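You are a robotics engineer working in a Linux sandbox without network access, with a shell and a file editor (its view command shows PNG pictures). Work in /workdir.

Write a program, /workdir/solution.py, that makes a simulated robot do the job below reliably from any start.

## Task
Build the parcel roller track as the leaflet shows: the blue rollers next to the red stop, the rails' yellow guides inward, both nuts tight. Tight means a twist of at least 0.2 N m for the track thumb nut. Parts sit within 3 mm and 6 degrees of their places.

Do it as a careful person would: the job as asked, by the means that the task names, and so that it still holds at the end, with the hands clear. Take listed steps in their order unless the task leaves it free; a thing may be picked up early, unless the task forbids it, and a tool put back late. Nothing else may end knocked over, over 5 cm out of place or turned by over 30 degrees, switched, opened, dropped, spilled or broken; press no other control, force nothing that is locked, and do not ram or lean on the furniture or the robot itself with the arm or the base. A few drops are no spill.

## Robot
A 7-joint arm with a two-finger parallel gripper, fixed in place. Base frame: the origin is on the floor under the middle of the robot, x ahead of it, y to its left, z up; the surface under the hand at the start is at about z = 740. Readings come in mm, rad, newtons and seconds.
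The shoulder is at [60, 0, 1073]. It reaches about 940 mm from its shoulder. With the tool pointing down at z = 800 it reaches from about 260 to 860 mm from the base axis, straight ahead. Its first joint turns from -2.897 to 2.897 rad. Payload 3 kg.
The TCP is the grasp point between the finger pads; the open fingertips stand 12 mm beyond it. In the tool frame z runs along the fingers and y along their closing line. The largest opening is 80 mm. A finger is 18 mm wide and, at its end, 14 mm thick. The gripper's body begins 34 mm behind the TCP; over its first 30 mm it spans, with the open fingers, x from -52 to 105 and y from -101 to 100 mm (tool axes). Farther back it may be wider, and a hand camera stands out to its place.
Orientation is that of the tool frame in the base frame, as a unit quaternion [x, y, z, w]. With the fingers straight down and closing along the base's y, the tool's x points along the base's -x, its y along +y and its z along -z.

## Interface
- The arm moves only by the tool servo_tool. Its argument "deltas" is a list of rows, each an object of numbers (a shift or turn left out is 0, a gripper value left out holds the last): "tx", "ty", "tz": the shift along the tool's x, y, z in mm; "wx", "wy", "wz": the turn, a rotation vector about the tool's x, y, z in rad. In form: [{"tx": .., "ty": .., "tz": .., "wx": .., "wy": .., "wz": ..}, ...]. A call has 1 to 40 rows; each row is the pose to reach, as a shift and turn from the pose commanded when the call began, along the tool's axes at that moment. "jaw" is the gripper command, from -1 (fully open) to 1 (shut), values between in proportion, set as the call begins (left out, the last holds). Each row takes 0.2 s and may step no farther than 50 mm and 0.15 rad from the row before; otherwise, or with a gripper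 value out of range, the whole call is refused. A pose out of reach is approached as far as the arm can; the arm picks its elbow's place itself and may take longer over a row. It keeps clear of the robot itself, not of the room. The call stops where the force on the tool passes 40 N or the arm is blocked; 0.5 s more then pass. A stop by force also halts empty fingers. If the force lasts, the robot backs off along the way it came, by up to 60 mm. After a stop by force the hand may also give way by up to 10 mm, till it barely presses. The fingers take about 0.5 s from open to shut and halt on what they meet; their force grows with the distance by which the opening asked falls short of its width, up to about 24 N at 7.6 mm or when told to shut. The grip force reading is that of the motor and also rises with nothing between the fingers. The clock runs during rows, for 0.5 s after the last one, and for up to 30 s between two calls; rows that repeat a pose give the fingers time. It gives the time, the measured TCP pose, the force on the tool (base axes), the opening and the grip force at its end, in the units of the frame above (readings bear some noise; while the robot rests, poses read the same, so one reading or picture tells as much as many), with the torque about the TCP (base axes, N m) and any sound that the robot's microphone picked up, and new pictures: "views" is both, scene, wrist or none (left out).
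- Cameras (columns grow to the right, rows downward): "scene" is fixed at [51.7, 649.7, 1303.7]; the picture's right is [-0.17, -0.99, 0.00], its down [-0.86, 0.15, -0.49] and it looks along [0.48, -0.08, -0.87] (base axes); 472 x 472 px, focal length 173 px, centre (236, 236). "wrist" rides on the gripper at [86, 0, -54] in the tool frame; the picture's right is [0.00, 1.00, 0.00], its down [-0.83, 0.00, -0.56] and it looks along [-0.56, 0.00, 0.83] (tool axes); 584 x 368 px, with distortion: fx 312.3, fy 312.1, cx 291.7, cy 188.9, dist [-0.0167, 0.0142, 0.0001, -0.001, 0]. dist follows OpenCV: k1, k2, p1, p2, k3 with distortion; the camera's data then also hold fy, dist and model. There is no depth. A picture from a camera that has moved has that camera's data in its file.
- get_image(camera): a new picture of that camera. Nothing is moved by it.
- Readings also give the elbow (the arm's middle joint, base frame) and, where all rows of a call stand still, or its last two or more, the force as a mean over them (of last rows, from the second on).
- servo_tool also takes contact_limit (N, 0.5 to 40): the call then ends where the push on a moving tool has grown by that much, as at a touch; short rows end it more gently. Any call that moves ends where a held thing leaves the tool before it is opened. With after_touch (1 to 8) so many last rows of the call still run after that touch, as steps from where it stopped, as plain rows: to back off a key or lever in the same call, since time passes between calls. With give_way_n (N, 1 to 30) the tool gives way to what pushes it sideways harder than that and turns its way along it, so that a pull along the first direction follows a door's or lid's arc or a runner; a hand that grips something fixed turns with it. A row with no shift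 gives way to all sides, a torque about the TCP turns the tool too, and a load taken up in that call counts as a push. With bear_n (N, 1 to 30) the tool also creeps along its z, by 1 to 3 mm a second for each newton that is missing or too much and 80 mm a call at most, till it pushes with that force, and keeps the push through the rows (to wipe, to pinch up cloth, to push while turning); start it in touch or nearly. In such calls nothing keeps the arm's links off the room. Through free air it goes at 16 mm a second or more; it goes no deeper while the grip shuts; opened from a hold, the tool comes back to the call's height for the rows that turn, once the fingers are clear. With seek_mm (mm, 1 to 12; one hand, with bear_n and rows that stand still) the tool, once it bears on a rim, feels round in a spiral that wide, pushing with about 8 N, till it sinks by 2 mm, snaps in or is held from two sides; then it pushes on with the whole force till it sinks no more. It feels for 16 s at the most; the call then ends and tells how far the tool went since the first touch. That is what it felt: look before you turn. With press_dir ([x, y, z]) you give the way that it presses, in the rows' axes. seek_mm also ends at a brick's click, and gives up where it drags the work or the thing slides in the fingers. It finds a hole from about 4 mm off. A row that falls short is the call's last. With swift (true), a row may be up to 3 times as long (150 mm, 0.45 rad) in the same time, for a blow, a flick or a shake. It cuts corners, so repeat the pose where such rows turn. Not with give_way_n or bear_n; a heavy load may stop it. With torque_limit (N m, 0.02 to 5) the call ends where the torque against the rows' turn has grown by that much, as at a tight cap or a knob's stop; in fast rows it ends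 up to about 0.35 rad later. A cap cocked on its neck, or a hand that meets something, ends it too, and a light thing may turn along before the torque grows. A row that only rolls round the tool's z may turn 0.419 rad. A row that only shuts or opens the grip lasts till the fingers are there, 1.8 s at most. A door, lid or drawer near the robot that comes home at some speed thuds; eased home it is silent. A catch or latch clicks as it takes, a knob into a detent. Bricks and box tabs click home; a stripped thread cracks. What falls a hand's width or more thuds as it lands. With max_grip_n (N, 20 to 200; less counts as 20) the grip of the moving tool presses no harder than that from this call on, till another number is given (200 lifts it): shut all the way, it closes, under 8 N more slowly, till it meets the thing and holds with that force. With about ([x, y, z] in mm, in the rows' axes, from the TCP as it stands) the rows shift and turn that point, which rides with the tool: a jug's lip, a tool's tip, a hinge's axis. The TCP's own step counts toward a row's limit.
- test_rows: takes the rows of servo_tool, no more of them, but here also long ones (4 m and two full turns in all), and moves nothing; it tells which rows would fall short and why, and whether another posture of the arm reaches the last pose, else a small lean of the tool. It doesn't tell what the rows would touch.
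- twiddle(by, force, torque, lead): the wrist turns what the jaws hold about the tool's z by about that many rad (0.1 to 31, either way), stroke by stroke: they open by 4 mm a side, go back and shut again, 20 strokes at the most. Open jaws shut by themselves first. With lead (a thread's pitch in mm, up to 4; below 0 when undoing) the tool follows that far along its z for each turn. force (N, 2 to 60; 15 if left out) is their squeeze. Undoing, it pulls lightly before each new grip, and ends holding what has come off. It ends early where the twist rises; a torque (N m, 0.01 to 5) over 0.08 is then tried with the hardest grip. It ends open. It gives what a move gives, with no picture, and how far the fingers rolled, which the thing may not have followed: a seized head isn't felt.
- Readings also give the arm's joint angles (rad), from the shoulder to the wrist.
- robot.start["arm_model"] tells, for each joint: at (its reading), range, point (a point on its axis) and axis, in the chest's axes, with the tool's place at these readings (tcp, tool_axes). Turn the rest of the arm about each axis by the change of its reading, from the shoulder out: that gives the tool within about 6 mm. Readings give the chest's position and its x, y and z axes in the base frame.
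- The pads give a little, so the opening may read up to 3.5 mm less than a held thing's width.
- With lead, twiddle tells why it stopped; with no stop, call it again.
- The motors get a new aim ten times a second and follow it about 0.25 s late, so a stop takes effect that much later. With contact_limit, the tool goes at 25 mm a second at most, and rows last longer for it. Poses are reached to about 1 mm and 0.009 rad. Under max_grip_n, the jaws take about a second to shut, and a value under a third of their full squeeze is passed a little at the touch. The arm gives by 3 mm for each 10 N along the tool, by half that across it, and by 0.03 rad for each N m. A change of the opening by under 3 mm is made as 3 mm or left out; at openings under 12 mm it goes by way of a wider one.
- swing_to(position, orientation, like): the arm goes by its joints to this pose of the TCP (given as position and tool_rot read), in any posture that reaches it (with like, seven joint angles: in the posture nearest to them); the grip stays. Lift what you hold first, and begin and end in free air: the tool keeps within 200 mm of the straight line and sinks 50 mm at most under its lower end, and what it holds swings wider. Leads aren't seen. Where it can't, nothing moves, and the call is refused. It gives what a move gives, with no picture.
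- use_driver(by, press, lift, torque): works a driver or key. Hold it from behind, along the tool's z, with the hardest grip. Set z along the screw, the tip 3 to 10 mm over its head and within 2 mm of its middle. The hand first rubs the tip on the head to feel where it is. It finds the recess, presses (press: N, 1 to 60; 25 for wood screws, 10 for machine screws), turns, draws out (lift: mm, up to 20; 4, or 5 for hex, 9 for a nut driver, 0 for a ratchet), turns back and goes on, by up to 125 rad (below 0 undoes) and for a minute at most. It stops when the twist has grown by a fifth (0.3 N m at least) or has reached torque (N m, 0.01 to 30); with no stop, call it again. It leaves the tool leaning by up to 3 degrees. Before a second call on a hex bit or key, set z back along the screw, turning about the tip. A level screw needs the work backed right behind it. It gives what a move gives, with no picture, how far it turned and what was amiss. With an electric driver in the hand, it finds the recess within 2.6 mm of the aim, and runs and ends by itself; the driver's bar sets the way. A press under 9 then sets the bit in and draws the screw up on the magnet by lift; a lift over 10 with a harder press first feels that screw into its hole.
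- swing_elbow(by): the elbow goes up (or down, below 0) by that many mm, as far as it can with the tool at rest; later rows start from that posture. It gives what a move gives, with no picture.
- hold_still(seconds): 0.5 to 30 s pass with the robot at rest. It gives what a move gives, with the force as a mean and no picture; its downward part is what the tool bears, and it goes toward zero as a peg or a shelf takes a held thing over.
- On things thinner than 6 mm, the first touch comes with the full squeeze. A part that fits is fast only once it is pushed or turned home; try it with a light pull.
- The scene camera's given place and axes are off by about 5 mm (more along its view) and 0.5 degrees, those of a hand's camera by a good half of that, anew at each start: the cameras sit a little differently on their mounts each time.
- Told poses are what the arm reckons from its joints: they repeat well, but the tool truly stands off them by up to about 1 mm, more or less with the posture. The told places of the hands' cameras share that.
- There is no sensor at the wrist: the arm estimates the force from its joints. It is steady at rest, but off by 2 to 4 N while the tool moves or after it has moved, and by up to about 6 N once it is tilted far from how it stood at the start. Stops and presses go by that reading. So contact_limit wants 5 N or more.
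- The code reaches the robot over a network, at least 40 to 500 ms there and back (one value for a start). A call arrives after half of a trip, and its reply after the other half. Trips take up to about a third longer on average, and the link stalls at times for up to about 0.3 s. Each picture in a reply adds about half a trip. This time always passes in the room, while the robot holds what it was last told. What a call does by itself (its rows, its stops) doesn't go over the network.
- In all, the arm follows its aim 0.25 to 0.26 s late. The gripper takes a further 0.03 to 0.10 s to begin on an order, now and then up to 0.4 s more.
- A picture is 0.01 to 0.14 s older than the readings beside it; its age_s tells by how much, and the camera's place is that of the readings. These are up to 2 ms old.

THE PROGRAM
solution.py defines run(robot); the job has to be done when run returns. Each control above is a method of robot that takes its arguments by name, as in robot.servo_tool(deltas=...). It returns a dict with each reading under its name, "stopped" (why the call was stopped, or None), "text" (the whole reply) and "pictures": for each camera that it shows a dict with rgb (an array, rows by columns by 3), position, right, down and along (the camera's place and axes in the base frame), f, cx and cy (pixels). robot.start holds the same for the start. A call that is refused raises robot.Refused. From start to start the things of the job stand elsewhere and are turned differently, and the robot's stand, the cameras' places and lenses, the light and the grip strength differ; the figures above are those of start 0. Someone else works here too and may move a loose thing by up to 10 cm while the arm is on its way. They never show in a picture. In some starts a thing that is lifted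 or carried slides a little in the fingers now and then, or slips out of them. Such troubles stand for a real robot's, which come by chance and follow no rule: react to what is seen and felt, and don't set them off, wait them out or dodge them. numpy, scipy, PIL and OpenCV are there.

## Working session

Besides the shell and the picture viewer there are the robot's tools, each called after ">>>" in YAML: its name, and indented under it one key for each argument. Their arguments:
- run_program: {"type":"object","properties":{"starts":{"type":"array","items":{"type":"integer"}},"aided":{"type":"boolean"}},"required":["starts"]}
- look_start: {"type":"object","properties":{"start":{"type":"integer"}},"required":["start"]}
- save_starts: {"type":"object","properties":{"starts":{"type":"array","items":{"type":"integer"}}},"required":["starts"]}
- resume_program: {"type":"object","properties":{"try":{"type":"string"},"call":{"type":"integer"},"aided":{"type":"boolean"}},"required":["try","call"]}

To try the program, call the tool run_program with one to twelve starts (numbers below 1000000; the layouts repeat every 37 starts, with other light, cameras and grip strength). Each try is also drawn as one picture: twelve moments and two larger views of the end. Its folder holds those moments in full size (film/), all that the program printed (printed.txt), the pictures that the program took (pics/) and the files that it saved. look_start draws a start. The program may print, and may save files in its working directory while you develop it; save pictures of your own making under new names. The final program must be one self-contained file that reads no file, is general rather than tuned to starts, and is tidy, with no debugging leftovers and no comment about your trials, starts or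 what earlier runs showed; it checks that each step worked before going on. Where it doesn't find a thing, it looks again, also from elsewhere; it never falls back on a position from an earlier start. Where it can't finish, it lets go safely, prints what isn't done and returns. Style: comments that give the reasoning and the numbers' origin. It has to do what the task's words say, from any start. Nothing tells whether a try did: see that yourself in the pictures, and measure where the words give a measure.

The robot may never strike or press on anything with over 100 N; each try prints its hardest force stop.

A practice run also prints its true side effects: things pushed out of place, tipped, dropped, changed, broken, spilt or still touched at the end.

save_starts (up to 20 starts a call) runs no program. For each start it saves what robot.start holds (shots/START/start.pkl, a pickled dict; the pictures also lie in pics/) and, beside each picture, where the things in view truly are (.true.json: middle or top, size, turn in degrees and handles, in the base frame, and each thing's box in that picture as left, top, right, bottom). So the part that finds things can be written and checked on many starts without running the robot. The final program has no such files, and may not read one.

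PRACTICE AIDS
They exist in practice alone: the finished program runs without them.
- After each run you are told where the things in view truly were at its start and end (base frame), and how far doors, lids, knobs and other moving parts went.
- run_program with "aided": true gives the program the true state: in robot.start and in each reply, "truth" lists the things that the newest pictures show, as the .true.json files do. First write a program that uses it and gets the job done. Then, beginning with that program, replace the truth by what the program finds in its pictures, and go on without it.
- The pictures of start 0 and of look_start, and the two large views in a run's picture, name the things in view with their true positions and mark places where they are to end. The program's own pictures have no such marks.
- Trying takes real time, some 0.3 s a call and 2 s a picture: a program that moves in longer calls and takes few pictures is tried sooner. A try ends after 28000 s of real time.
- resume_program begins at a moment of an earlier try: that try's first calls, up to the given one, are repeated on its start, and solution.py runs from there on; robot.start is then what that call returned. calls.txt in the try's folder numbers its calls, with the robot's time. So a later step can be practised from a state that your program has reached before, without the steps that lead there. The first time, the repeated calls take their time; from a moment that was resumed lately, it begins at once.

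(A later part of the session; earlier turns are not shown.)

```bash
cd /workdir; ls; wc -l src/*.py; cat src/s0_head.py src/s1_shapes.py src/s2_parts.py
```

```text
__pycache__
dev
old
pics
runs
shots
solution.py
src
start0
tmp
   93 src/s0_head.py
  149 src/s1_shapes.py
  159 src/s2_parts.py
  246 src/s3_vision.py
  257 src/s4_search.py
  155 src/s5_arm.py
   95 src/s6_grips.py
  240 src/s7_table.py
  369 src/s8_job.py
 1763 total
"""Builds the parcel roller track in the order of its leaflet.

    1     the frame stands on the table
    2, 3  five bearing blocks into the far wall, five into the wall with the label
    4, 5  three steel rollers, then two blue ones at the end with the socket
    6     the red stop into its socket
    7     two rails onto the pins, their yellow guides inward
    8     two thumb nuts onto the studs, tight

Everything is found with the hand camera, by fitting the edges of a model of
each part to the picture. Lengths are in mm, angles in rad. A pose is a 4 x 4
matrix that takes a part's own coordinates to the robot's base frame.
"""
from collections import Counter
from functools import cache, cached_property
from heapq import heappop, heappush
from itertools import count, permutations, product

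import cv2
import numpy as np
from scipy.ndimage import gaussian_filter1d, maximum_filter
from scipy.spatial.transform import Rotation

X, Y, Z = np.eye(3)
DEG = np.pi / 180


# ---------------------------------------------------------------- poses

def pose_of(place=(0, 0, 0), axes=None):
    pose = np.eye(4)
    pose[:3, 3] = place
    if axes is not None:
        pose[:3, :3] = axes
    return pose


def turn(vector):
    """The rotation matrix of a rotation vector."""
    return cv2.Rodrigues(np.asarray(vector, float))[0]


def turn_vector(axes):
    return Rotation.from_matrix(axes).as_rotvec()


def apply(pose, points):
    return np.asarray(points, float) @ pose[:3, :3].T + pose[:3, 3]


def inverse(pose):
    return pose_of(-pose[:3, :3].T @ pose[:3, 3], pose[:3, :3].T)


def shifted(pose, by):
    return pose_of(pose[:3, 3] + by, pose[:3, :3])


def nudged(pose, twist, axes=np.eye(3)):
    """The pose shifted by twist[:3] and turned on the spot by twist[3:], along the given axes."""
    return pose_of(pose[:3, 3] + axes @ twist[:3], turn(axes @ twist[3:]) @ pose[:3, :3])


def norm(vector):
    return float(np.linalg.norm(vector))


def unit(vectors):
    return vectors / np.maximum(np.linalg.norm(vectors, axis=-1, keepdims=True), 1e-9)


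def heading(vector):
    return float(np.arctan2(vector[1], vector[0]))


def level(angle):
    """The level unit vector with this heading, or one for each of many."""
    return np.array([np.cos(angle), np.sin(angle), 0 * angle]).T


def all_round(number):
    """So many evenly spaced headings."""
    return 2 * np.pi * np.arange(number) / number


def wrapped(angle, period=2 * np.pi):
    return (angle + period / 2) % period - period / 2


def angle_between(a, b):
    return float(np.arccos(np.clip(unit(a) @ unit(b), -1, 1)))


# ---------------------------------------------------------------- shapes

class Shape:
    """A rigid body: the edges that show in a picture, and the solids that hide things."""

    def __init__(self, step):
        self.step = step                  # spacing of the sample points on its edges
        self.points = np.zeros((0, 3))
        self.tangents = np.zeros((0, 3))
        self.boxes = []                   # (low corner, high corner)
        self.drums = []                   # (middle, radius, half length), all along z
        self.hollows = []                 # like boxes; they hide what is in them, but have room for it

    def spaced(self, a, b):
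        """Points along a straight edge, short of its corners, and their direction."""
        a, b = np.array(a, float), np.array(b, float)
        number = max(1, round(norm(b - a) / self.step) - 1)
        share = np.arange(1, number + 1)[:, None] / (number + 1)
        return a + share * (b - a), np.tile(unit(b - a), (number, 1))

    def add(self, points, tangents):
        self.points = np.vstack([self.points, points])
        self.tangents = np.vstack([self.tangents, tangents])

    def line(self, a, b):
        self.add(*self.spaced(a, b))

    def loop(self, corners):
        for a, b in zip(corners, corners[1:] + corners[:1]):
            self.line(a, b)

    def rectangle(self, x, y, z):
        self.loop([(x[0], y[0], z), (x[1], y[0], z), (x[1], y[1], z), (x[0], y[1], z)])

    def circle(self, middle, radius):
        spokes = level(all_round(max(12, round(2 * np.pi * radius / self.step))))
        self.add(middle + radius * spokes, np.cross(Z, spokes))

    def solid(self, x, y, z):
        self.boxes.append(tuple(np.sort(np.array([x, y, z], float), axis=1).T))

    def hollow(self, x, y, z):
        self.hollows.append(tuple(np.array([x, y, (z[0], np.inf)]).T))
        self.rectangle(x, y, z[1])

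    def box(self, x, y, z):
        self.solid(x, y, z)
        for height in z:
            self.rectangle(x, y, height)
        for corner in product(x, y):
            self.line((*corner, z[0]), (*corner, z[1]))

    def drum(self, radius, z):
        self.drums.append((Z * np.mean(z), radius, abs(z[1] - z[0]) / 2))
        for height in z:
            self.circle(Z * height, radius)

    def hides(self, points, eye):
        """Which points lie behind this body as seen from eye (all in its own coordinates)."""
        def through(low, high):
            a, b = (low - points) / ray, (high - points) / ray
            return np.maximum(np.minimum(a, b).max(1), 0) < np.minimum(np.maximum(a, b).min(1), 1)

        skin = 0.15                       # so that a body does not hide its own surface
        ray = eye - points
        ray[np.abs(ray) < 1e-9] = 1e-9
        close = through(self.corners.min(0), self.corners.max(0))
        if not close.any():
            return close
        points, ray = points[close], ray[close]
        hidden = np.zeros(len(points), bool)
        for low, high in self.boxes:
            hidden |= through(low + skin, high - skin)
        for middle, radius, half in self.drums:
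            start = points - middle
            square = (ray[:, :2] ** 2).sum(1)
            nearest = -(start[:, :2] * ray[:, :2]).sum(1) / square
            inside = nearest ** 2 - ((start[:, :2] ** 2).sum(1) - (radius - skin) ** 2) / square
            chord = np.sqrt(np.maximum(inside, 0))
            a, b = (skin - half - start[:, 2]) / ray[:, 2], (half - skin - start[:, 2]) / ray[:, 2]
            enter = np.maximum(nearest - chord, np.minimum(a, b))
            leave = np.minimum(nearest + chord, np.maximum(a, b))
            hidden |= np.maximum(enter, 0) < np.minimum(leave, 1)
        close[close] = hidden
        return close

    def outline(self, eye):
        """The edge points and directions that show from eye, with the drums' contours."""
        pieces = [(self.points, self.tangents)]
        for middle, radius, half in self.drums:
            away = norm((eye - middle)[:2])
            if away > radius:
                for side in (-1, 1):
                    rim = middle + radius * level(heading(eye - middle) + side * np.arccos(radius / away))
                    pieces.append(self.spaced(rim - half * Z, rim + half * Z))
        points, tangents = (np.vstack(part) for part in zip(*pieces))
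        seen = ~self.hides(points, eye)
        return points[seen], tangents[seen]

    @cached_property
    def skin(self):
        """Points all over the solids, at most 4 mm apart, for working out clearances."""
        def spread(low, high):
            return np.linspace(low, high, int(np.ceil((high - low) / 4)) + 1)
        points = []
        for low, high in self.boxes:
            grid = np.array(list(product(*map(spread, low, high))))
            points.append(grid[(np.isclose(grid, low) | np.isclose(grid, high)).any(1)])
        for middle, radius, half in self.drums:
            rim = level(spread(0, 2 * np.pi * radius) / radius) * radius
            points += [middle + rim + Z * z for z in spread(-half, half)]
            points += [middle + rim * share + Z * z for share in (0.3, 0.65) for z in (-half, half)]
        return np.vstack(points)

    @cached_property
    def hulls(self):
        """For each solid, the points that span it."""
        rim = level(all_round(16))
        return ([np.array(list(product(*zip(low, high)))) for low, high in self.boxes]
                + [np.vstack([middle + radius * rim + Z * z for z in (-half, half)])
                   for middle, radius, half in self.drums])

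    @cached_property
    def corners(self):
        return np.vstack(self.hulls or [self.points])

    def distance(self, points):
        """How far each point is from the solids; below zero inside them."""
        gaps = [np.maximum(low - points, points - high) for low, high in self.boxes]
        gaps += [np.c_[np.hypot(*(points - middle)[:, :2].T) - radius, np.abs(points[:, 2] - middle[2]) - half]
                 for middle, radius, half in self.drums]
        away = np.min([np.linalg.norm(np.maximum(gap, 0), axis=1) + np.minimum(gap.max(1), 0) for gap in gaps], axis=0)
        return np.max([away] + [np.minimum(points - low, high - points).min(1) for low, high in self.hollows], axis=0)

    @cached_property
    def field(self):
        """The lowest corner of a grid of 8 mm round the shape, and the distances on that grid."""
        low, high = self.corners.min(0) - 12, self.corners.max(0) + 20
        grid = np.moveaxis(np.mgrid[tuple(slice(a, b, 8) for a, b in zip(low, high))], 0, -1)
        return low, self.distance(grid.reshape(-1, 3)).reshape(grid.shape[:3])

    def gap(self, points):
        """The least of the distances, up to 12; the grid sorts out the many points that are farther."""
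        low, field = self.field
        index = np.rint((points - low) / 8).astype(int)
        inside = ((index >= 0) & (index < field.shape)).all(1)
        return self.distance(points[inside][field[tuple(index[inside].T)] < 19]).min(initial=12)


# ---------------------------------------------------------------- the kit and the hand
# All sizes are measured from pictures of the parts, to about 0.2 mm.

TABLE = 740.0
WALL_TOP = 30.0                           # heights above the table
BOSS_TOP = 42.0
STATIONS = (-100, -50, 0, 50, 100)        # of the pockets, along the frame
POCKET_Y, PIN_Y, PIN_X, SOCKET_X = 64.0, 80.0, 125.0, 129.5


def frame_shape():
    """x points to the end with the socket; the wall with the label is the one at -y."""
    shape = Shape(5)
    shape.solid((-140.2, 140.2), (-88, 88), (0, 6))
    for side in (-1, 1):
        wall = (side * 53.4, side * 88)
        shape.solid((-140.2, 140.2), wall, (0, WALL_TOP))
        shape.rectangle((-140.2, 140.2), wall, WALL_TOP)
        shape.line((-140.2, wall[0], 6), (140.2, wall[0], 6))
        for x in STATIONS:
            shape.hollow((x - 11.2, x + 11.2), (side * POCKET_Y - 7.2, side * POCKET_Y + 7.2), (20, WALL_TOP))
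        for x, top in ((-PIN_X, 53), (0, 58), (PIN_X, 53)):
            shape.drums.append((np.array([x, side * PIN_Y, (WALL_TOP + BOSS_TOP) / 2]), 6, 6))
            shape.drums.append((np.array([x, side * PIN_Y, (BOSS_TOP + top) / 2]), 3, (top - BOSS_TOP) / 2))
    shape.solid((SOCKET_X - 10.4, SOCKET_X + 10.4), (-34.5, 34.5), (0, 28))
    shape.rectangle((SOCKET_X - 10.4, SOCKET_X + 10.4), (-34.5, 34.5), 28)
    shape.hollow((SOCKET_X - 8.4, SOCKET_X + 8.4), (-31.4, 31.4), (6, 28))
    return shape


def block_shape():
    """20 x 12 x 22 with a chamfered slot for the axle; its tapered foot of 2 mm doesn't show from above."""
    shape = Shape(1.6)
    profile = [(-10, 1.9), (10, 1.9), (10, 22), (5.25, 22), (3.35, 19), (3.35, 14),
               (-3.35, 14), (-3.35, 19), (-5.25, 22), (-10, 22)]
    for y in (-6, 6):
        shape.loop([(x, y, z) for x, z in profile])
    for x, z in profile:
        shape.line((x, -6, z), (x, 6, z))
    shape.solid((-8.5, 8.5), (-4.5, 4.5), (0, 1.9))
    shape.solid((-10, 10), (-6, 6), (1.9, 14))
    for side in (-1, 1):
        shape.solid((side * 3.35, side * 10), (-6, 6), (1.9, 19))
        shape.solid((side * 5.25, side * 10), (-6, 6), (1.9, 22))
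    return shape


def roller_shape():
    """The origin is its middle and z its axis."""
    shape = Shape(3)
    for radius, half in ((13, 48.1), (12.7, 50.1), (2.9, 68.8)):      # tube, black end caps, axle
        shape.drum(radius, (-half, half))
    return shape


def stop_shape():
    """14 x 60 x 62, with a foot like the block's."""
    shape = Shape(3)
    shape.solid((-5.5, 5.5), (-28.5, 28.5), (0, 2))
    shape.box((-7, 7), (-30, 30), (2, 62))
    return shape


def rail_shape():
    """The origin is under the middle hole; the yellow guide stands on the plate's edge at -y."""
    shape = Shape(4)
    for y, top in (((-21.1, 9), 4), ((-25, -21.1), 21.6)):
        shape.solid((-135, 135), y, (0, top))
        shape.rectangle((-135, 135), y, top)
    for x in (-PIN_X, 0, PIN_X):
        shape.circle(np.array([x, 0, 4]), 3.6)
    return shape


def nut_shape():
    shape = Shape(2)
    shape.drum(8.9, (0, 20.7))
    shape.drum(13.7, (20.7, 30.6))
    return shape


def leaflet_shape():
    """An A3 board; y runs up it and z points out of its face."""
    shape = Shape(8)
    shape.solid((-210, 210), (-3, 297), (-5, 0))
    shape.rectangle((-210, 210), (0, 297), 0)
    return shape


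def finger_shape(opening, margin=0.0):
    """Both fingers in the tool frame: 18 wide and 14 thick at the pads, then flaring to 27."""
    shape = Shape(4)
    for side in (-1, 1):
        for inner, outer, z in ((0, 14, (-6, 12)), (8, 19, (-12, -6)), (11, 24, (-18, -12)), (13, 27, (-34, -18))):
            shape.solid((-9 - margin, 9 + margin),
                        side * (opening / 2 + np.array([inner - margin, outer + margin])),
                        (z[0], z[1] + margin))
    return shape


def pad_shape():
    """The borders of the black pads on the fully open fingers, in the tool frame."""
    shape = Shape(0.5)
    for side in (-1, 1):
        shape.line((9, side * 49.2, -5), (9, side * 49.2, 7))
        shape.line((7, side * 48.2, -6), (-7, side * 48.2, -6))
        shape.line((7.5, side * 41, 10.5), (7.5, side * 48, 10.5))
    return shape


@cache
def hand_shape(opening):
    shape = finger_shape(opening)
    shape.solid((-21, 21), (-100, 100), (-46, -36))           # the palm: it touches things 37 behind the TCP
    shape.solid((-32, 32), (-104, 104), (-130, -46))
    shape.solid((-53, -28), (-19, 19), (-82, -43))            # a box on one side
    shape.solid((28, 111), (-20, 20), (-100, -45))            # the camera on the other
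    shape.drum(55, (-300, -100))                              # the wrist
    return shape


UPRIGHT = np.eye(3)
LEVEL = turn(X * 90 * DEG)                # a part's z lies level and its y points up


class Kind:
    """What all parts of one sort have in common."""

    def __init__(self, name, shape, colour, core, slack, period, axis=Z, stance=UPRIGHT, raised=0.0):
        self.name, self.shape, self.colour = name, shape, colour
        self.core = np.array(list(product(*core)), float)   # inner points: they bear its colour in any view
        self.middle = self.core.mean(0)
        self.radius = np.linalg.norm(shape.skin - self.middle, axis=1).max()
        self.slack = slack                # how finely it is searched for
        self.period = period              # the turn about the upright after which it looks the same
        self.axis = axis                  # the one about which a turn changes its looks the least
        self.stance = stance              # its axes as it is laid out ...
        self.raised = raised              # ... and how far above the table

    def height(self, axes):
        """How high its middle is over its lowest point when it is turned this way."""
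        return -((self.shape.corners - self.middle) @ axes[2]).min()

    def pose(self, middle, axes):
        return pose_of(middle - axes @ self.middle, axes)


FRAME = Kind("frame", frame_shape(), "green", [(-110, -75, -25, 25, 75, 110), (-62, 0, 62), (3,)], 6, 2 * np.pi)
LEAFLET = Kind("leaflet", leaflet_shape(), "paper", [(-195, -10, 10, 195), (15, 55, 95, 135), (-1,)], 8, 2 * np.pi,
               stance=turn(X * 60 * DEG))
BLOCK = Kind("block", block_shape(), "cream", [(-7, 7), (-3, 3), (5, 11, 18)], 1.5, np.pi, axis=Y)
ROLLERS = STEEL, BLUE = [Kind(f"{colour} roller", roller_shape(), colour, [(-5, 5), (-5, 5), (-36, -12, 12, 36)],
                              3, np.pi, stance=LEVEL, raised=6.1)         # they lie on a board
                         for colour in ("steel", "blue")]
STOP = Kind("stop", stop_shape(), "red", [(-3, 3), (-23, 23), (9, 32, 55)], 2.5, np.pi, axis=X)
RAIL = Kind("rail", rail_shape(), "yellow", [range(-120, 121, 30), (-23,), (18,)], 3, 2 * np.pi, axis=X)
NUT = Kind("nut", nut_shape(), "black", [(-4, 4), (-4, 4), (6, 16, 26)], 1.5, 0)
```

```bash
cd /workdir; cat src/s3_vision.py src/s4_search.py
```

```text
# ---------------------------------------------------------------- pictures

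ANY = (-9, 9)
COLOURS = {                               # ranges of View.tones, about twice as wide as the parts' own
    "green": [(-0.35, 0.25), (-9, -0.25), ANY, ANY],
    "cream": [(0.04, 0.25), (-0.12, 0.12), (-1.1, 9), ANY],
    "paper": [(0.025, 0.15), (-0.05, 0.12), (-0.8, 9), ANY],
    "steel": [(-0.2, 0.15), (-0.2, 0.15), ANY, (0.04, 9)],
    "blue": [(-9, -0.45), (-9, 0), ANY, ANY],
    "red": [(0.2, 1.0), (0.65, 9), ANY, ANY],
    "yellow": [(0.5, 9), (0.05, 0.45), ANY, ANY],
    "black": [(-0.25, 0.15), (-0.2, 0.15), (-9, -0.65), ANY],
    "table": [(-0.06, 0.04), (-0.1, 0.06), (-1.0, 0.35), ANY],
}


def tool_pose(reply):
    return pose_of(reply["position"], Rotation.from_quat(reply["tool_rot"]).as_matrix())


def told_mount(reply):
    """The hand camera's pose in the tool frame, as the robot tells it."""
    picture = reply["pictures"]["wrist"]
    axes = Rotation.from_matrix(np.array([picture["right"], picture["down"], picture["along"]]).T)
    return inverse(tool_pose(reply)) @ pose_of(picture["position"], axes.as_matrix())


class View:
    """One picture of the hand camera, with the camera's pose and the bodies known to be in the way."""

    def __init__(self, reply, mount, tint=None):
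        picture = reply["pictures"]["wrist"]
        self.rgb = np.asarray(picture["rgb"], np.float32)
        self.tool = tool_pose(reply)
        self.pose = self.tool @ mount     # from the tool's pose, so that the arm's own error cancels
        self.focal = np.array([picture["f"], picture.get("fy", picture["f"])])
        self.centre = np.array([picture["cx"], picture["cy"]])
        self.lens = np.array(picture.get("dist", np.zeros(5)), float)
        self.fingers = finger_shape(reply["width"], margin=1.0)
        self.tint = tint                  # the table's warmth and redness, once they are known
        self.maps = {}
        self.screens = []                 # (shape, pose) of other bodies that may hide things

    @property
    def eye(self):
        return self.pose[:3, 3]

    def project(self, points):
        """Pixels of points in the base frame; what is behind the camera lands far outside."""
        seen = (points - self.eye) @ self.pose[:3, :3]
        depth = np.maximum(seen[..., 2], 1e-3)
        x, y = np.clip(seen[..., 0] / depth, -2, 2), np.clip(seen[..., 1] / depth, -2, 2)
        k1, k2, p1, p2, k3 = self.lens
        r2 = x * x + y * y
        gain = 1 + r2 * (k1 + r2 * (k2 + r2 * k3))
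        bent = np.stack([x * gain + 2 * p1 * x * y + p2 * (r2 + 2 * x * x),
                         y * gain + 2 * p2 * x * y + p1 * (r2 + 2 * y * y)], axis=-1)
        return bent * self.focal + self.centre

    def rays(self, pixels):
        matrix = np.array([[self.focal[0], 0, self.centre[0]], [0, self.focal[1], self.centre[1]], [0, 0, 1]])
        flat = cv2.undistortPoints(np.asarray(pixels, float).reshape(-1, 1, 2), matrix, self.lens).reshape(-1, 2)
        return np.c_[flat, np.ones(len(flat))] @ self.pose[:3, :3].T

    def land(self, pixels, height):
        """Where the pixels' rays meet the level plane at this height."""
        rays = self.rays(pixels)
        return self.eye + rays * ((height - self.eye[2]) / np.minimum(rays[:, 2], -1e-3))[:, None]

    def inside(self, pixels, border=4):
        rows, columns = self.rgb.shape[:2]
        return ((pixels > border) & (pixels < np.array([columns, rows]) - 1 - border)).all(-1)

    def whole(self, pixels):
        """The columns and the rows of the picture's pixels nearest to those given."""
        rows, columns = self.rgb.shape[:2]
        return np.moveaxis(np.clip(np.rint(pixels), 0, [columns - 1, rows - 1]).astype(int), -1, 0)

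    def read(self, image, pixels):
        column, row = self.whole(pixels)
        return image[row, column]

    def shows(self, points):
        """Which points are in the picture and behind neither the fingers nor a known body."""
        shown = self.inside(self.project(points))
        for shape, pose in [(self.fingers, self.tool)] + self.screens:
            back = inverse(pose)
            shown &= ~shape.hides(apply(back, points), apply(back, self.eye))
        return shown

    def outline(self, shape, pose):
        """A shape's edge points that show (own coordinates), their pixels and the edges' normals there."""
        points, tangents = shape.outline(apply(inverse(pose), self.eye))
        if pose is not self.tool:         # the pads are not behind the fingers
            shown = self.shows(apply(pose, points))
            points, tangents = points[shown], tangents[shown]
        pixels = self.project(apply(pose, points))
        along = unit(self.project(apply(pose, points + 0.2 * tangents)) - pixels)
        return points, pixels, np.c_[-along[:, 1], along[:, 0]]

    @cached_property
    def channels(self):
        """Brightness and two colour differences. The cream blocks differ from the grey table
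        by only 8 % in blue, but colour has little grain, so that difference counts double."""
        red, green, blue = np.moveaxis(self.rgb, 2, 0)
        return np.dstack([(red + green + blue) / 3, red + green - 2 * blue, (red - green) / 2])

    @cached_property
    def grain(self):
        """The usual slope of the channels per pixel: most of a picture is plain, so this is its noise."""
        slopes = gaussian_filter1d(cv2.blur(self.channels, (1, 3)), 0.6, axis=1, order=1)
        return float(np.percentile(np.linalg.norm(slopes, axis=2), 45))

    def least_slope(self, brightness):
        """What counts as an edge: well over the grain, and steeper than a soft shadow's 1 % per pixel."""
        return 2 * self.grain + 0.012 * brightness

    @cached_property
    def tones(self):
        """Warmth, redness and brightness as logarithms, counted from the table's, and local contrast."""
        red, green, blue = np.moveaxis(np.log(cv2.GaussianBlur(self.rgb, (0, 0), 1.0) + 4), 2, 0)
        tones = np.dstack([(red + green) / 2 - blue, red - green, (red + green + blue) / 3])
        if self.tint is not None:
            table = (np.abs(tones[..., :2] - self.tint) < 0.025).all(2)
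            tones -= np.median(tones[table], axis=0) if table.mean() > 0.03 else (*self.tint, np.log(140))
        bright = tones[..., 2]
        contrast = np.sqrt(np.abs(cv2.blur(bright ** 2, (11, 11)) - cv2.blur(bright, (11, 11)) ** 2))
        return np.dstack([tones, contrast])

    def coloured(self, colour):
        if colour not in self.maps:
            low, high = np.array(COLOURS[colour]).T
            self.maps[colour] = ((self.tones > low) & (self.tones < high)).all(2)
        return self.maps[colour]

    def silhouette(self, shape, pose):
        mask = np.zeros(self.rgb.shape[:2], np.uint8)
        for corners in shape.hulls:
            pixels = self.project(apply(pose, corners))
            cv2.fillConvexPoly(mask, cv2.convexHull(np.rint(pixels).astype(np.int32)), 1)
        return mask

    @cached_property
    def open(self):
        """The pixels that the fingers leave free."""
        return cv2.dilate(self.silhouette(self.fingers, self.tool), np.ones((5, 5))) == 0

    @cached_property
    def ridges(self):
        """For eight directions of the normal, how clearly each pixel is such an edge (0 to 1)."""
        smooth = cv2.GaussianBlur(self.channels, (0, 0), 0.8)
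        dx, dy = (cv2.Sobel(smooth, cv2.CV_32F, *order, scale=1 / 8) for order in ((1, 0), (0, 1)))
        angle = 0.5 * np.arctan2(2 * (dx * dy).sum(2), (dx * dx - dy * dy).sum(2))
        slope = np.sqrt((dx * dx + dy * dy).sum(2))
        grid = np.dstack(np.meshgrid(*map(np.arange, slope.shape[::-1]))).astype(np.float32)
        across = np.dstack([np.cos(angle), np.sin(angle)])
        crest = np.all([slope >= cv2.remap(slope, grid + k * across, None, cv2.INTER_LINEAR) for k in (-1, 1)], 0)
        strength = crest * np.clip(slope / self.least_slope(smooth[..., 0]) - 0.6, 0, 1)
        return [strength * np.maximum(np.cos(2 * (angle - k * np.pi / 8)), 0) ** 2 for k in range(8)]

    def edge_map(self, radius):
        """The ridges spread over so many pixels, weakening with distance; 0.4 where nothing can be seen."""
        if radius not in self.maps:
            spread = [np.mean([cv2.dilate(ridge.astype(np.float32), np.ones((2 * r + 1, 2 * r + 1)))
                               for r in (radius - 1, radius)], axis=0) for ridge in self.ridges]
            self.maps[radius] = np.where(self.open, np.array(spread), 0.4)
            self.maps[radius][:, [0, -1]] = self.maps[radius][:, :, [0, -1]] = 0.4
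        return self.maps[radius]

    def edges_near(self, pixels, normals, reach):
        """For each pixel, how far along its normal the clearest edge within reach lies (nan: none)."""
        steps = np.arange(-np.ceil(2 * reach) - 5, np.ceil(2 * reach) + 6) / 2
        along = np.c_[normals[:, 1], -normals[:, 0]]
        spots = (pixels[:, None, None] + steps[None, :, None, None] * normals[:, None, None]
                 + np.arange(-1, 2)[None, None, :, None] * along[:, None, None])
        spots = spots.reshape(len(pixels), -1, 2).astype(np.float32)
        strip = cv2.remap(self.channels, spots, None, cv2.INTER_CUBIC, borderMode=cv2.BORDER_REPLICATE)
        profile = strip.reshape(len(pixels), len(steps), 3, 3).mean(2)
        slope = 2 * np.linalg.norm(gaussian_filter1d(profile, 1.2, axis=1, order=1, mode="nearest"), axis=2)
        before, here, after = slope[:, 4:-6], slope[:, 5:-5], slope[:, 6:-4]
        steps = steps[5:-5]
        floor = self.least_slope(profile[:, :, 0].mean(1, keepdims=True))
        peaks = np.where((here >= before) & (here > after) & (here > floor), np.sqrt(here), 0)
        best = (peaks * np.exp(-0.5 * (steps / reach) ** 2)).argmax(1)
        pick = np.arange(len(pixels)), best
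        bend = np.minimum(before[pick] - 2 * here[pick] + after[pick], -1e-6)
        offsets = steps[best] + 0.25 * (before[pick] - after[pick]) / bend
        return np.where(peaks[pick] > 0, offsets, np.nan)

    def match(self, shape, pose, reach):
        """Pairs a shape's edge points with edges in the picture: points, edge pixels, normals."""
        points, pixels, normals = self.outline(shape, pose)
        if len(points) == 0:
            return points, pixels, normals
        offsets = self.edges_near(pixels, normals, reach)
        found = np.isfinite(offsets)
        return points[found], (pixels + offsets[:, None] * normals)[found], normals[found]

    def support(self, shape, pose, within=0.8):
        """The share of a shape's shown edge points that lie within so many pixels of an edge, and their number.
        Points of a rare direction count more, or two long parallel lines would pass for a roller."""
        _, pixels, normals = self.outline(shape, pose)
        if len(pixels) == 0:
            return 0.0, 0
        alike = (np.abs(normals @ normals.T) > np.cos(20 * DEG)).sum(1)
        met = np.abs(self.edges_near(pixels, normals, within / 0.8)) < within
        return float(np.average(met, weights=alike ** -0.6)), len(pixels)


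def misfit(view, pairs, pose):
    """How far, in pixels, each paired point lies from its edge."""
    points, pixels, normals = pairs
    return ((view.project(apply(pose, points)) - pixels) * normals).sum(1)


def solve(residuals, x, spread, reach):
    """One robust least-squares step from x, each unknown drawn lightly to zero on the scale of its
    spread. Pairs that miss by over half the reach count ever less."""
    now = residuals(x)
    slopes = np.array([residuals(x + 1e-3 * nudge) - now for nudge in np.diag(spread)]).T / 1e-3
    step, pull = np.zeros(len(x)), 0.1 * np.eye(len(x))
    for _ in range(8):
        weighted = slopes.T / (1 + ((now + slopes @ step) / (reach / 2)) ** 2)
        step = -np.linalg.solve(weighted @ slopes + pull, weighted @ now + pull @ (x / spread))
    return x + step * spread


def fit(views, shape, guess, spread, pivot, axes=np.eye(3), reaches=(4, 3, 2, 1.5, 1, 1)):
    """Moves a shape until its edges lie on the pictures'. spread tells for three shifts along the axes
    and three turns about a point of the shape how far off the guess may be; zero holds that one fixed."""
    spread = np.array(spread, float)
    free = spread > 0

    def moved(x):
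        twist = np.zeros(6)
        twist[free] = x
        return nudged(guess @ pose_of(pivot), twist, axes) @ pose_of(-pivot)

    x = np.zeros(free.sum())
    for reach in reaches:
        pairs = [view.match(shape, moved(x), reach) for view in views]
        x = solve(lambda x: np.concatenate([misfit(*each, moved(x)) for each in zip(views, pairs)]),
                  x, spread[free], reach)
    return moved(x)


# ---------------------------------------------------------------- finding parts

class Part:
    def __init__(self, kind, pose, score=1.0):
        self.kind, self.shape, self.pose = kind, kind.shape, pose
        self.score = score                # how well the pictures bore this pose out
        self.misses = []                  # grips with which it could not be taken

    @property
    def middle(self):
        return apply(self.pose, self.kind.middle)

    @property
    def core(self):
        return apply(self.pose, self.kind.core)

    @property
    def skin(self):
        return apply(self.pose, self.shape.skin)

    @property
    def bottom(self):
        return apply(self.pose, self.shape.corners)[:, 2].min()

    def distance(self, points):
        return self.shape.distance(apply(inverse(self.pose), np.atleast_2d(points)))


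def edge_scores(view, kind, axes, middles, slack):
    """For a part turned this way at each of many places: how much of its outline has an edge close by."""
    scores = np.zeros(len(middles))
    tiles = np.rint(middles[:, :2] / 80) @ (1, 1000)          # within a tile the same edges show
    for tile in np.unique(tiles):
        places = middles[tiles == tile]
        sample = places.mean(0)
        points, tangents = kind.shape.outline(apply(inverse(kind.pose(sample, axes)), view.eye))
        points, tangents = (each[::1 + len(each) // 120] @ axes.T for each in (points - kind.middle, tangents))
        along = view.project(sample + points + tangents) - view.project(sample + points)
        bins = np.rint(np.arctan2(along[:, 0], -along[:, 1]) / (np.pi / 8)).astype(int) % 8
        edges = view.edge_map(int(np.ceil(slack * view.focal[0] / norm(sample - view.eye))))
        column, row = view.whole(view.project(places[:, None] + points))
        scores[tiles == tile] = edges[bins, row, column].mean(1)
    return scores


def standing_guesses(view, kind, near, within):
    """Rough poses in which a part, standing as it is laid out, has its colour and its edges where the picture has."""
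    colour = view.coloured(kind.colour) & view.open
    pixels = np.argwhere(colour[::2, ::2])[:, ::-1] * 2
    if len(pixels) == 0:
        return []
    spots = view.land(pixels, TABLE + kind.raised + kind.height(kind.stance))
    # A part that spans under 18 px can't be told from others.
    keep = np.linalg.norm(spots - view.eye, axis=1) < min(kind.radius * view.focal[0] / 9, 900)
    if near is not None:
        keep &= np.linalg.norm((spots - near)[:, :2], axis=1) < within
    spots = spots[keep][np.unique(np.rint(spots[keep, :2] / (1.4 * kind.slack)), axis=0, return_index=True)[1]]
    likely = np.where(view.open, colour, 0.6)
    likely[[0, -1]] = likely[:, [0, -1]] = 0.6
    found = []
    for yaw in np.arange(0, kind.period + 1e-6, 2 * kind.slack / kind.radius):
        axes = turn(Z * yaw) @ kind.stance
        share = view.read(likely, view.project(spots[:, None] + (kind.core - kind.middle) @ axes.T)).mean(1)
        middles = spots[share > 0.76]
        scores = edge_scores(view, kind, axes, middles, kind.slack)
        found += [Part(kind, kind.pose(middle, axes), score) for middle, score in zip(middles, scores) if score > 0.4]
    return found


def unexplained(view, kind, bodies):
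    """The pixels of a kind's colour that no known body accounts for. A leaflet's paper is much like cream."""
    colour = np.uint8(view.coloured(kind.colour) & view.open)
    for body in bodies:
        if body.kind in (kind, LEAFLET):
            colour[cv2.dilate(view.silhouette(body.shape, body.pose), np.ones((7, 7))) > 0] = 0
    if kind is STEEL:                     # its colour is also that of any edge on the table
        return colour > 0
    _, patches, sizes, _ = cv2.connectedComponentsWithStats(colour)
    largest = (2.5 * kind.radius * view.focal[0] / (view.eye[2] - TABLE - 50)) ** 2
    return (patches > 0) & (sizes[:, cv2.CC_STAT_AREA] < largest)[patches]


def carved(views, kind, bodies, grid, reach):
    """Where on a grid a part's middle may be: two pictures show its colour there. And where the rest of
    it may be, up to so many cells from there: no picture shows another colour."""
    pixels = [view.project(grid) for view in views]
    coloured = np.array([view.read(view.coloured(kind.colour), at) & view.inside(at) for view, at in zip(views, pixels)])
    fresh = np.array([view.read(unexplained(view, kind, bodies), at) for view, at in zip(views, pixels)])
    middles = (coloured.sum(0) > 1) & (coloured & fresh).any(0)
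    close = maximum_filter(middles, 2 * reach + 1)
    possible, witnesses = close.copy(), np.zeros(close.shape, int)
    for view, at, has_colour in zip(views, pixels, coloured):
        shown = view.shows(grid[close])
        generous = cv2.dilate(np.uint8(view.coloured(kind.colour)), np.ones((7, 7)))
        possible[close] &= ~shown | (view.read(generous, at[close]) > 0)
        witnesses[close] += shown & has_colour[close]
    return middles & possible & (witnesses > 1), possible


def fallen_guesses(views, kind, bodies, near):
    """Rough poses of a part that may lie any way up and on top of others, from pictures of several sides."""
    slack, span = max(kind.slack, 2), kind.radius + 100
    cell = 1.4 * slack
    border = int(kind.radius / cell) + 2
    grid = np.moveaxis(np.mgrid[-span:span:cell, -span:span:cell, cell / 2:100:cell], 0, -1) + (*near[:2], TABLE)
    starts, possible = (np.pad(each, border) for each in carved(views, kind, bodies, grid, border))
    size, strides = possible.shape, possible.strides
    starts, possible = np.flatnonzero(starts), possible.ravel()
    fallen_guesses.n = len(starts)  #D

    def holding(cells, offsets):
        """Those of the cells round which all the offsets may be inside the part."""
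        for step in np.rint(offsets / cell).astype(int) @ strides:
            cells = cells[possible[cells + step]]
        return cells

    def stepped(reach):
        """Angles all round, right angles among them, so fine that points this far out miss by the slack at most."""
        return all_round(4 * max(1, round(np.pi * reach / slack / 4)))

    core = kind.core - kind.middle
    spine = np.unique(np.outer(core @ kind.axis, kind.axis), axis=0)
    girth = np.linalg.norm(np.cross(kind.shape.corners - kind.middle, kind.axis), axis=1).max()
    along_x = np.array([np.roll(kind.axis, k) for k in range(3)])     # takes the part's axis to x
    found = []
    for rise in wrapped(stepped(kind.radius)):
        if not -np.pi / 2 * (kind.period != np.pi) - 1e-6 < rise < np.pi / 2 + 1e-6:
            continue                      # what looks the same from both ends need only point upward
        for yaw in stepped(kind.radius * np.cos(rise)):
            aimed = turn(Z * yaw) @ turn(-Y * rise)
            on_spine = holding(starts, spine @ (aimed @ along_x).T)
            for spin in (stepped(girth) if kind.shape.boxes else [0]) if len(on_spine) else []:
                axes = aimed @ turn(X * spin) @ along_x
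                cells = np.unravel_index(holding(on_spine, core @ axes.T), size)
                middles = grid[tuple(np.array(cells) - border)]
                middles = middles[middles[:, 2] > TABLE + kind.height(axes) - 1.5 * slack]
                if len(middles):
                    scores = np.mean([edge_scores(view, kind, axes, middles, slack) for view in views], axis=0)
                    found += [Part(kind, kind.pose(middles[k], axes), scores[k]) for k in np.argsort(-scores)[:3]]
    return found


def sheen(view, roller):
    """Steel has the table's colour, but its brightness runs in streaks along the tube: this
    is the share of the brightness' variance that lies across it."""
    across = unit(np.cross(roller.pose[:3, 2], view.eye - roller.middle))
    offsets = np.mgrid[-10:11:2, -42:43:6].transpose(1, 2, 0)
    points = roller.middle + offsets @ np.array([across, roller.pose[:3, 2]])
    shown = view.shows(points.reshape(-1, 3)).reshape(points.shape[:2]).all(0)
    bright = view.read(view.tones[..., 2], view.project(points[:, shown]))
    return float(bright.mean(1).var() / (bright.var() + 0.003)) if shown.sum() > 4 else 0.0


def likeness(view, part, new=True):
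    """How well the picture bears out a part at this pose, from 0 to 1: its edges are there, and
    its colour fills its silhouette without going on around it. None if too little of it would show."""
    # A roller's thin black caps and shiny axle blur its edges.
    support, shown = view.support(part.shape, part.pose, 1.4 if part.kind in ROLLERS else 0.8)
    shown /= max(1, len(part.shape.outline(apply(inverse(part.pose), view.eye))[0]))
    core = part.core[view.shows(part.core)]
    if shown < 0.4 or len(core) == 0:
        return None
    colour = view.coloured(part.kind.colour)
    fill = view.read(colour, view.project(core)).mean()
    body = view.silhouette(part.shape, part.pose)
    ring = (cv2.dilate(body, np.ones((11, 11))) > cv2.dilate(body, np.ones((5, 5)))) & view.open
    spill = colour[ring].mean() if ring.any() else 0.0
    if part.kind is STEEL:
        fill, spill = fill * sheen(view, part) if new else 1.0, 0.0
    part.info = getattr(part, "info", []) + [(round(support, 2), round(fill, 2), round(spill, 2), round(shown, 2))]  #D
    return support * min(1.0, fill / 0.8) * min(1.0, 1.2 - spill) * min(1.0, 0.5 + 0.6 * shown)


def refined(views, part, slack, new=True):
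    """The part fitted to the pictures, from a pose within about slack of the true one.
    One picture alone doesn't tell height or tilt, so then these stay as they are."""
    kind, tilt = part.kind, slack / part.kind.radius
    if len(views) == 1:
        spread = (slack, slack, 0, 0, 0, tilt)
    else:
        spread = (slack, slack, slack, tilt, tilt, tilt)
    reach = slack * views[0].focal[0] / norm(part.middle - views[0].eye)
    reaches = [max(1.0, reach * share) for share in (1.3, 1, 0.7, 0.5, 0.3, 0.2)]
    better = Part(kind, fit(views, kind.shape, part.pose, spread, kind.middle, reaches=reaches))
    scores = [score for score in (likeness(view, better, new) for view in views) if score is not None]
    better.score = np.mean(scores) if 2 * len(scores) > len(views) else 0.0
    return better


def plausibility(part, bodies):
    """0 for a part that would be sunk in the table or a known body, 1 for one that rests
    on them; one that doesn't may still lie on something unknown."""
    skin = part.skin
    gaps = np.min([skin[:, 2] - TABLE] + [body.distance(skin) for body in bodies
                                          if norm(body.middle - part.middle) < body.kind.radius + part.kind.radius], axis=0)
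    return 0.0 if np.mean(gaps < -1.5) > 0.02 else 1.0 if gaps.min() < 2.5 else 0.85


def confirmed(views, rough, enough, bodies=None):
    """Fits the likeliest of the rough guesses; returns those that hold, the surest first."""
    if not rough:
        return []
    kind = rough[0].kind
    rough = sorted(rough, key=lambda part: -part.score)
    marks = np.array([apply(part.pose, [kind.middle, kind.core[0], kind.shape.corners[-1]]) for part in rough])
    waiting, tried = np.ones(len(rough), bool), []
    while waiting.any() and len(tried) < 40:
        k = waiting.argmax()
        tried.append(refined(views, rough[k], kind.slack + len(views) // 2))
        if bodies is not None:
            tried[-1].score *= plausibility(tried[-1], bodies)
        tried[-1].rough = rough[k].score, len(tried)  #D
        waiting &= np.linalg.norm(marks - marks[k], axis=2).max(1) > 3 * kind.slack
        if tried[-1].score > 0.8 and len(views) == 1:
            waiting &= tried[-1].distance(marks[:, 0]) > 3
    confirmed.tried = tried  #D
    # Of two poses that both fit, the one that accounts for more edges is right: the other hides some.
    found = []
    for part in sorted(tried, key=lambda part: -part.score * sum(
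            len(view.outline(part.shape, part.pose)[0]) for view in views) ** (0.5 if bodies else 0)):
        if part.score > enough and all(other.distance(part.core).min() > 2 for other in found):
            found.append(part)
    return found


def search(view, kind, near=None, within=0, enough=0.68):
    """The parts of a kind that the picture shows standing as they are laid out."""
    return confirmed([view], standing_guesses(view, kind, near, within), enough)


def search_fallen(views, kind, bodies, near):
    """Those that pictures from several sides show round a place, in any pose."""
    return confirmed(views, fallen_guesses(views, kind, bodies, near), 0.6, bodies)


def calibration(views, told, guess):
    """The camera's mount and the frame's pose that fit pictures taken with open fingers."""
    def unknowns(x):
        mount = nudged(told, x[:6])
        for view in views:
            view.pose = view.tool @ mount
        return mount, nudged(guess, np.r_[x[6:9], 0, 0, x[9]])

    def residuals(x):
        _, pose = unknowns(x)
        return np.concatenate([misfit(view, each, pose) for view, each in zip(views, on_frame)]
                              + [misfit(view, each, view.tool) for view, each in zip(views, on_pads)])

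    x, pads = np.zeros(10), pad_shape()
    for reach in (10, 8, 6, 5, 4, 3, 3, 5, 4, 3, 2, 2, 1.5, 1, 1):
        _, pose = unknowns(x)
        on_frame = [view.match(FRAME.shape, pose, reach) for view in views]
        on_pads = [view.match(pads, view.tool, reach) for view in views] if x.any() and reach < 6 else []
        x = solve(residuals, x, np.array([3, 3, 3, 0.01, 0.01, 0.01, 5, 5, 0.1, 0.03]), reach)
    return unknowns(x)
```

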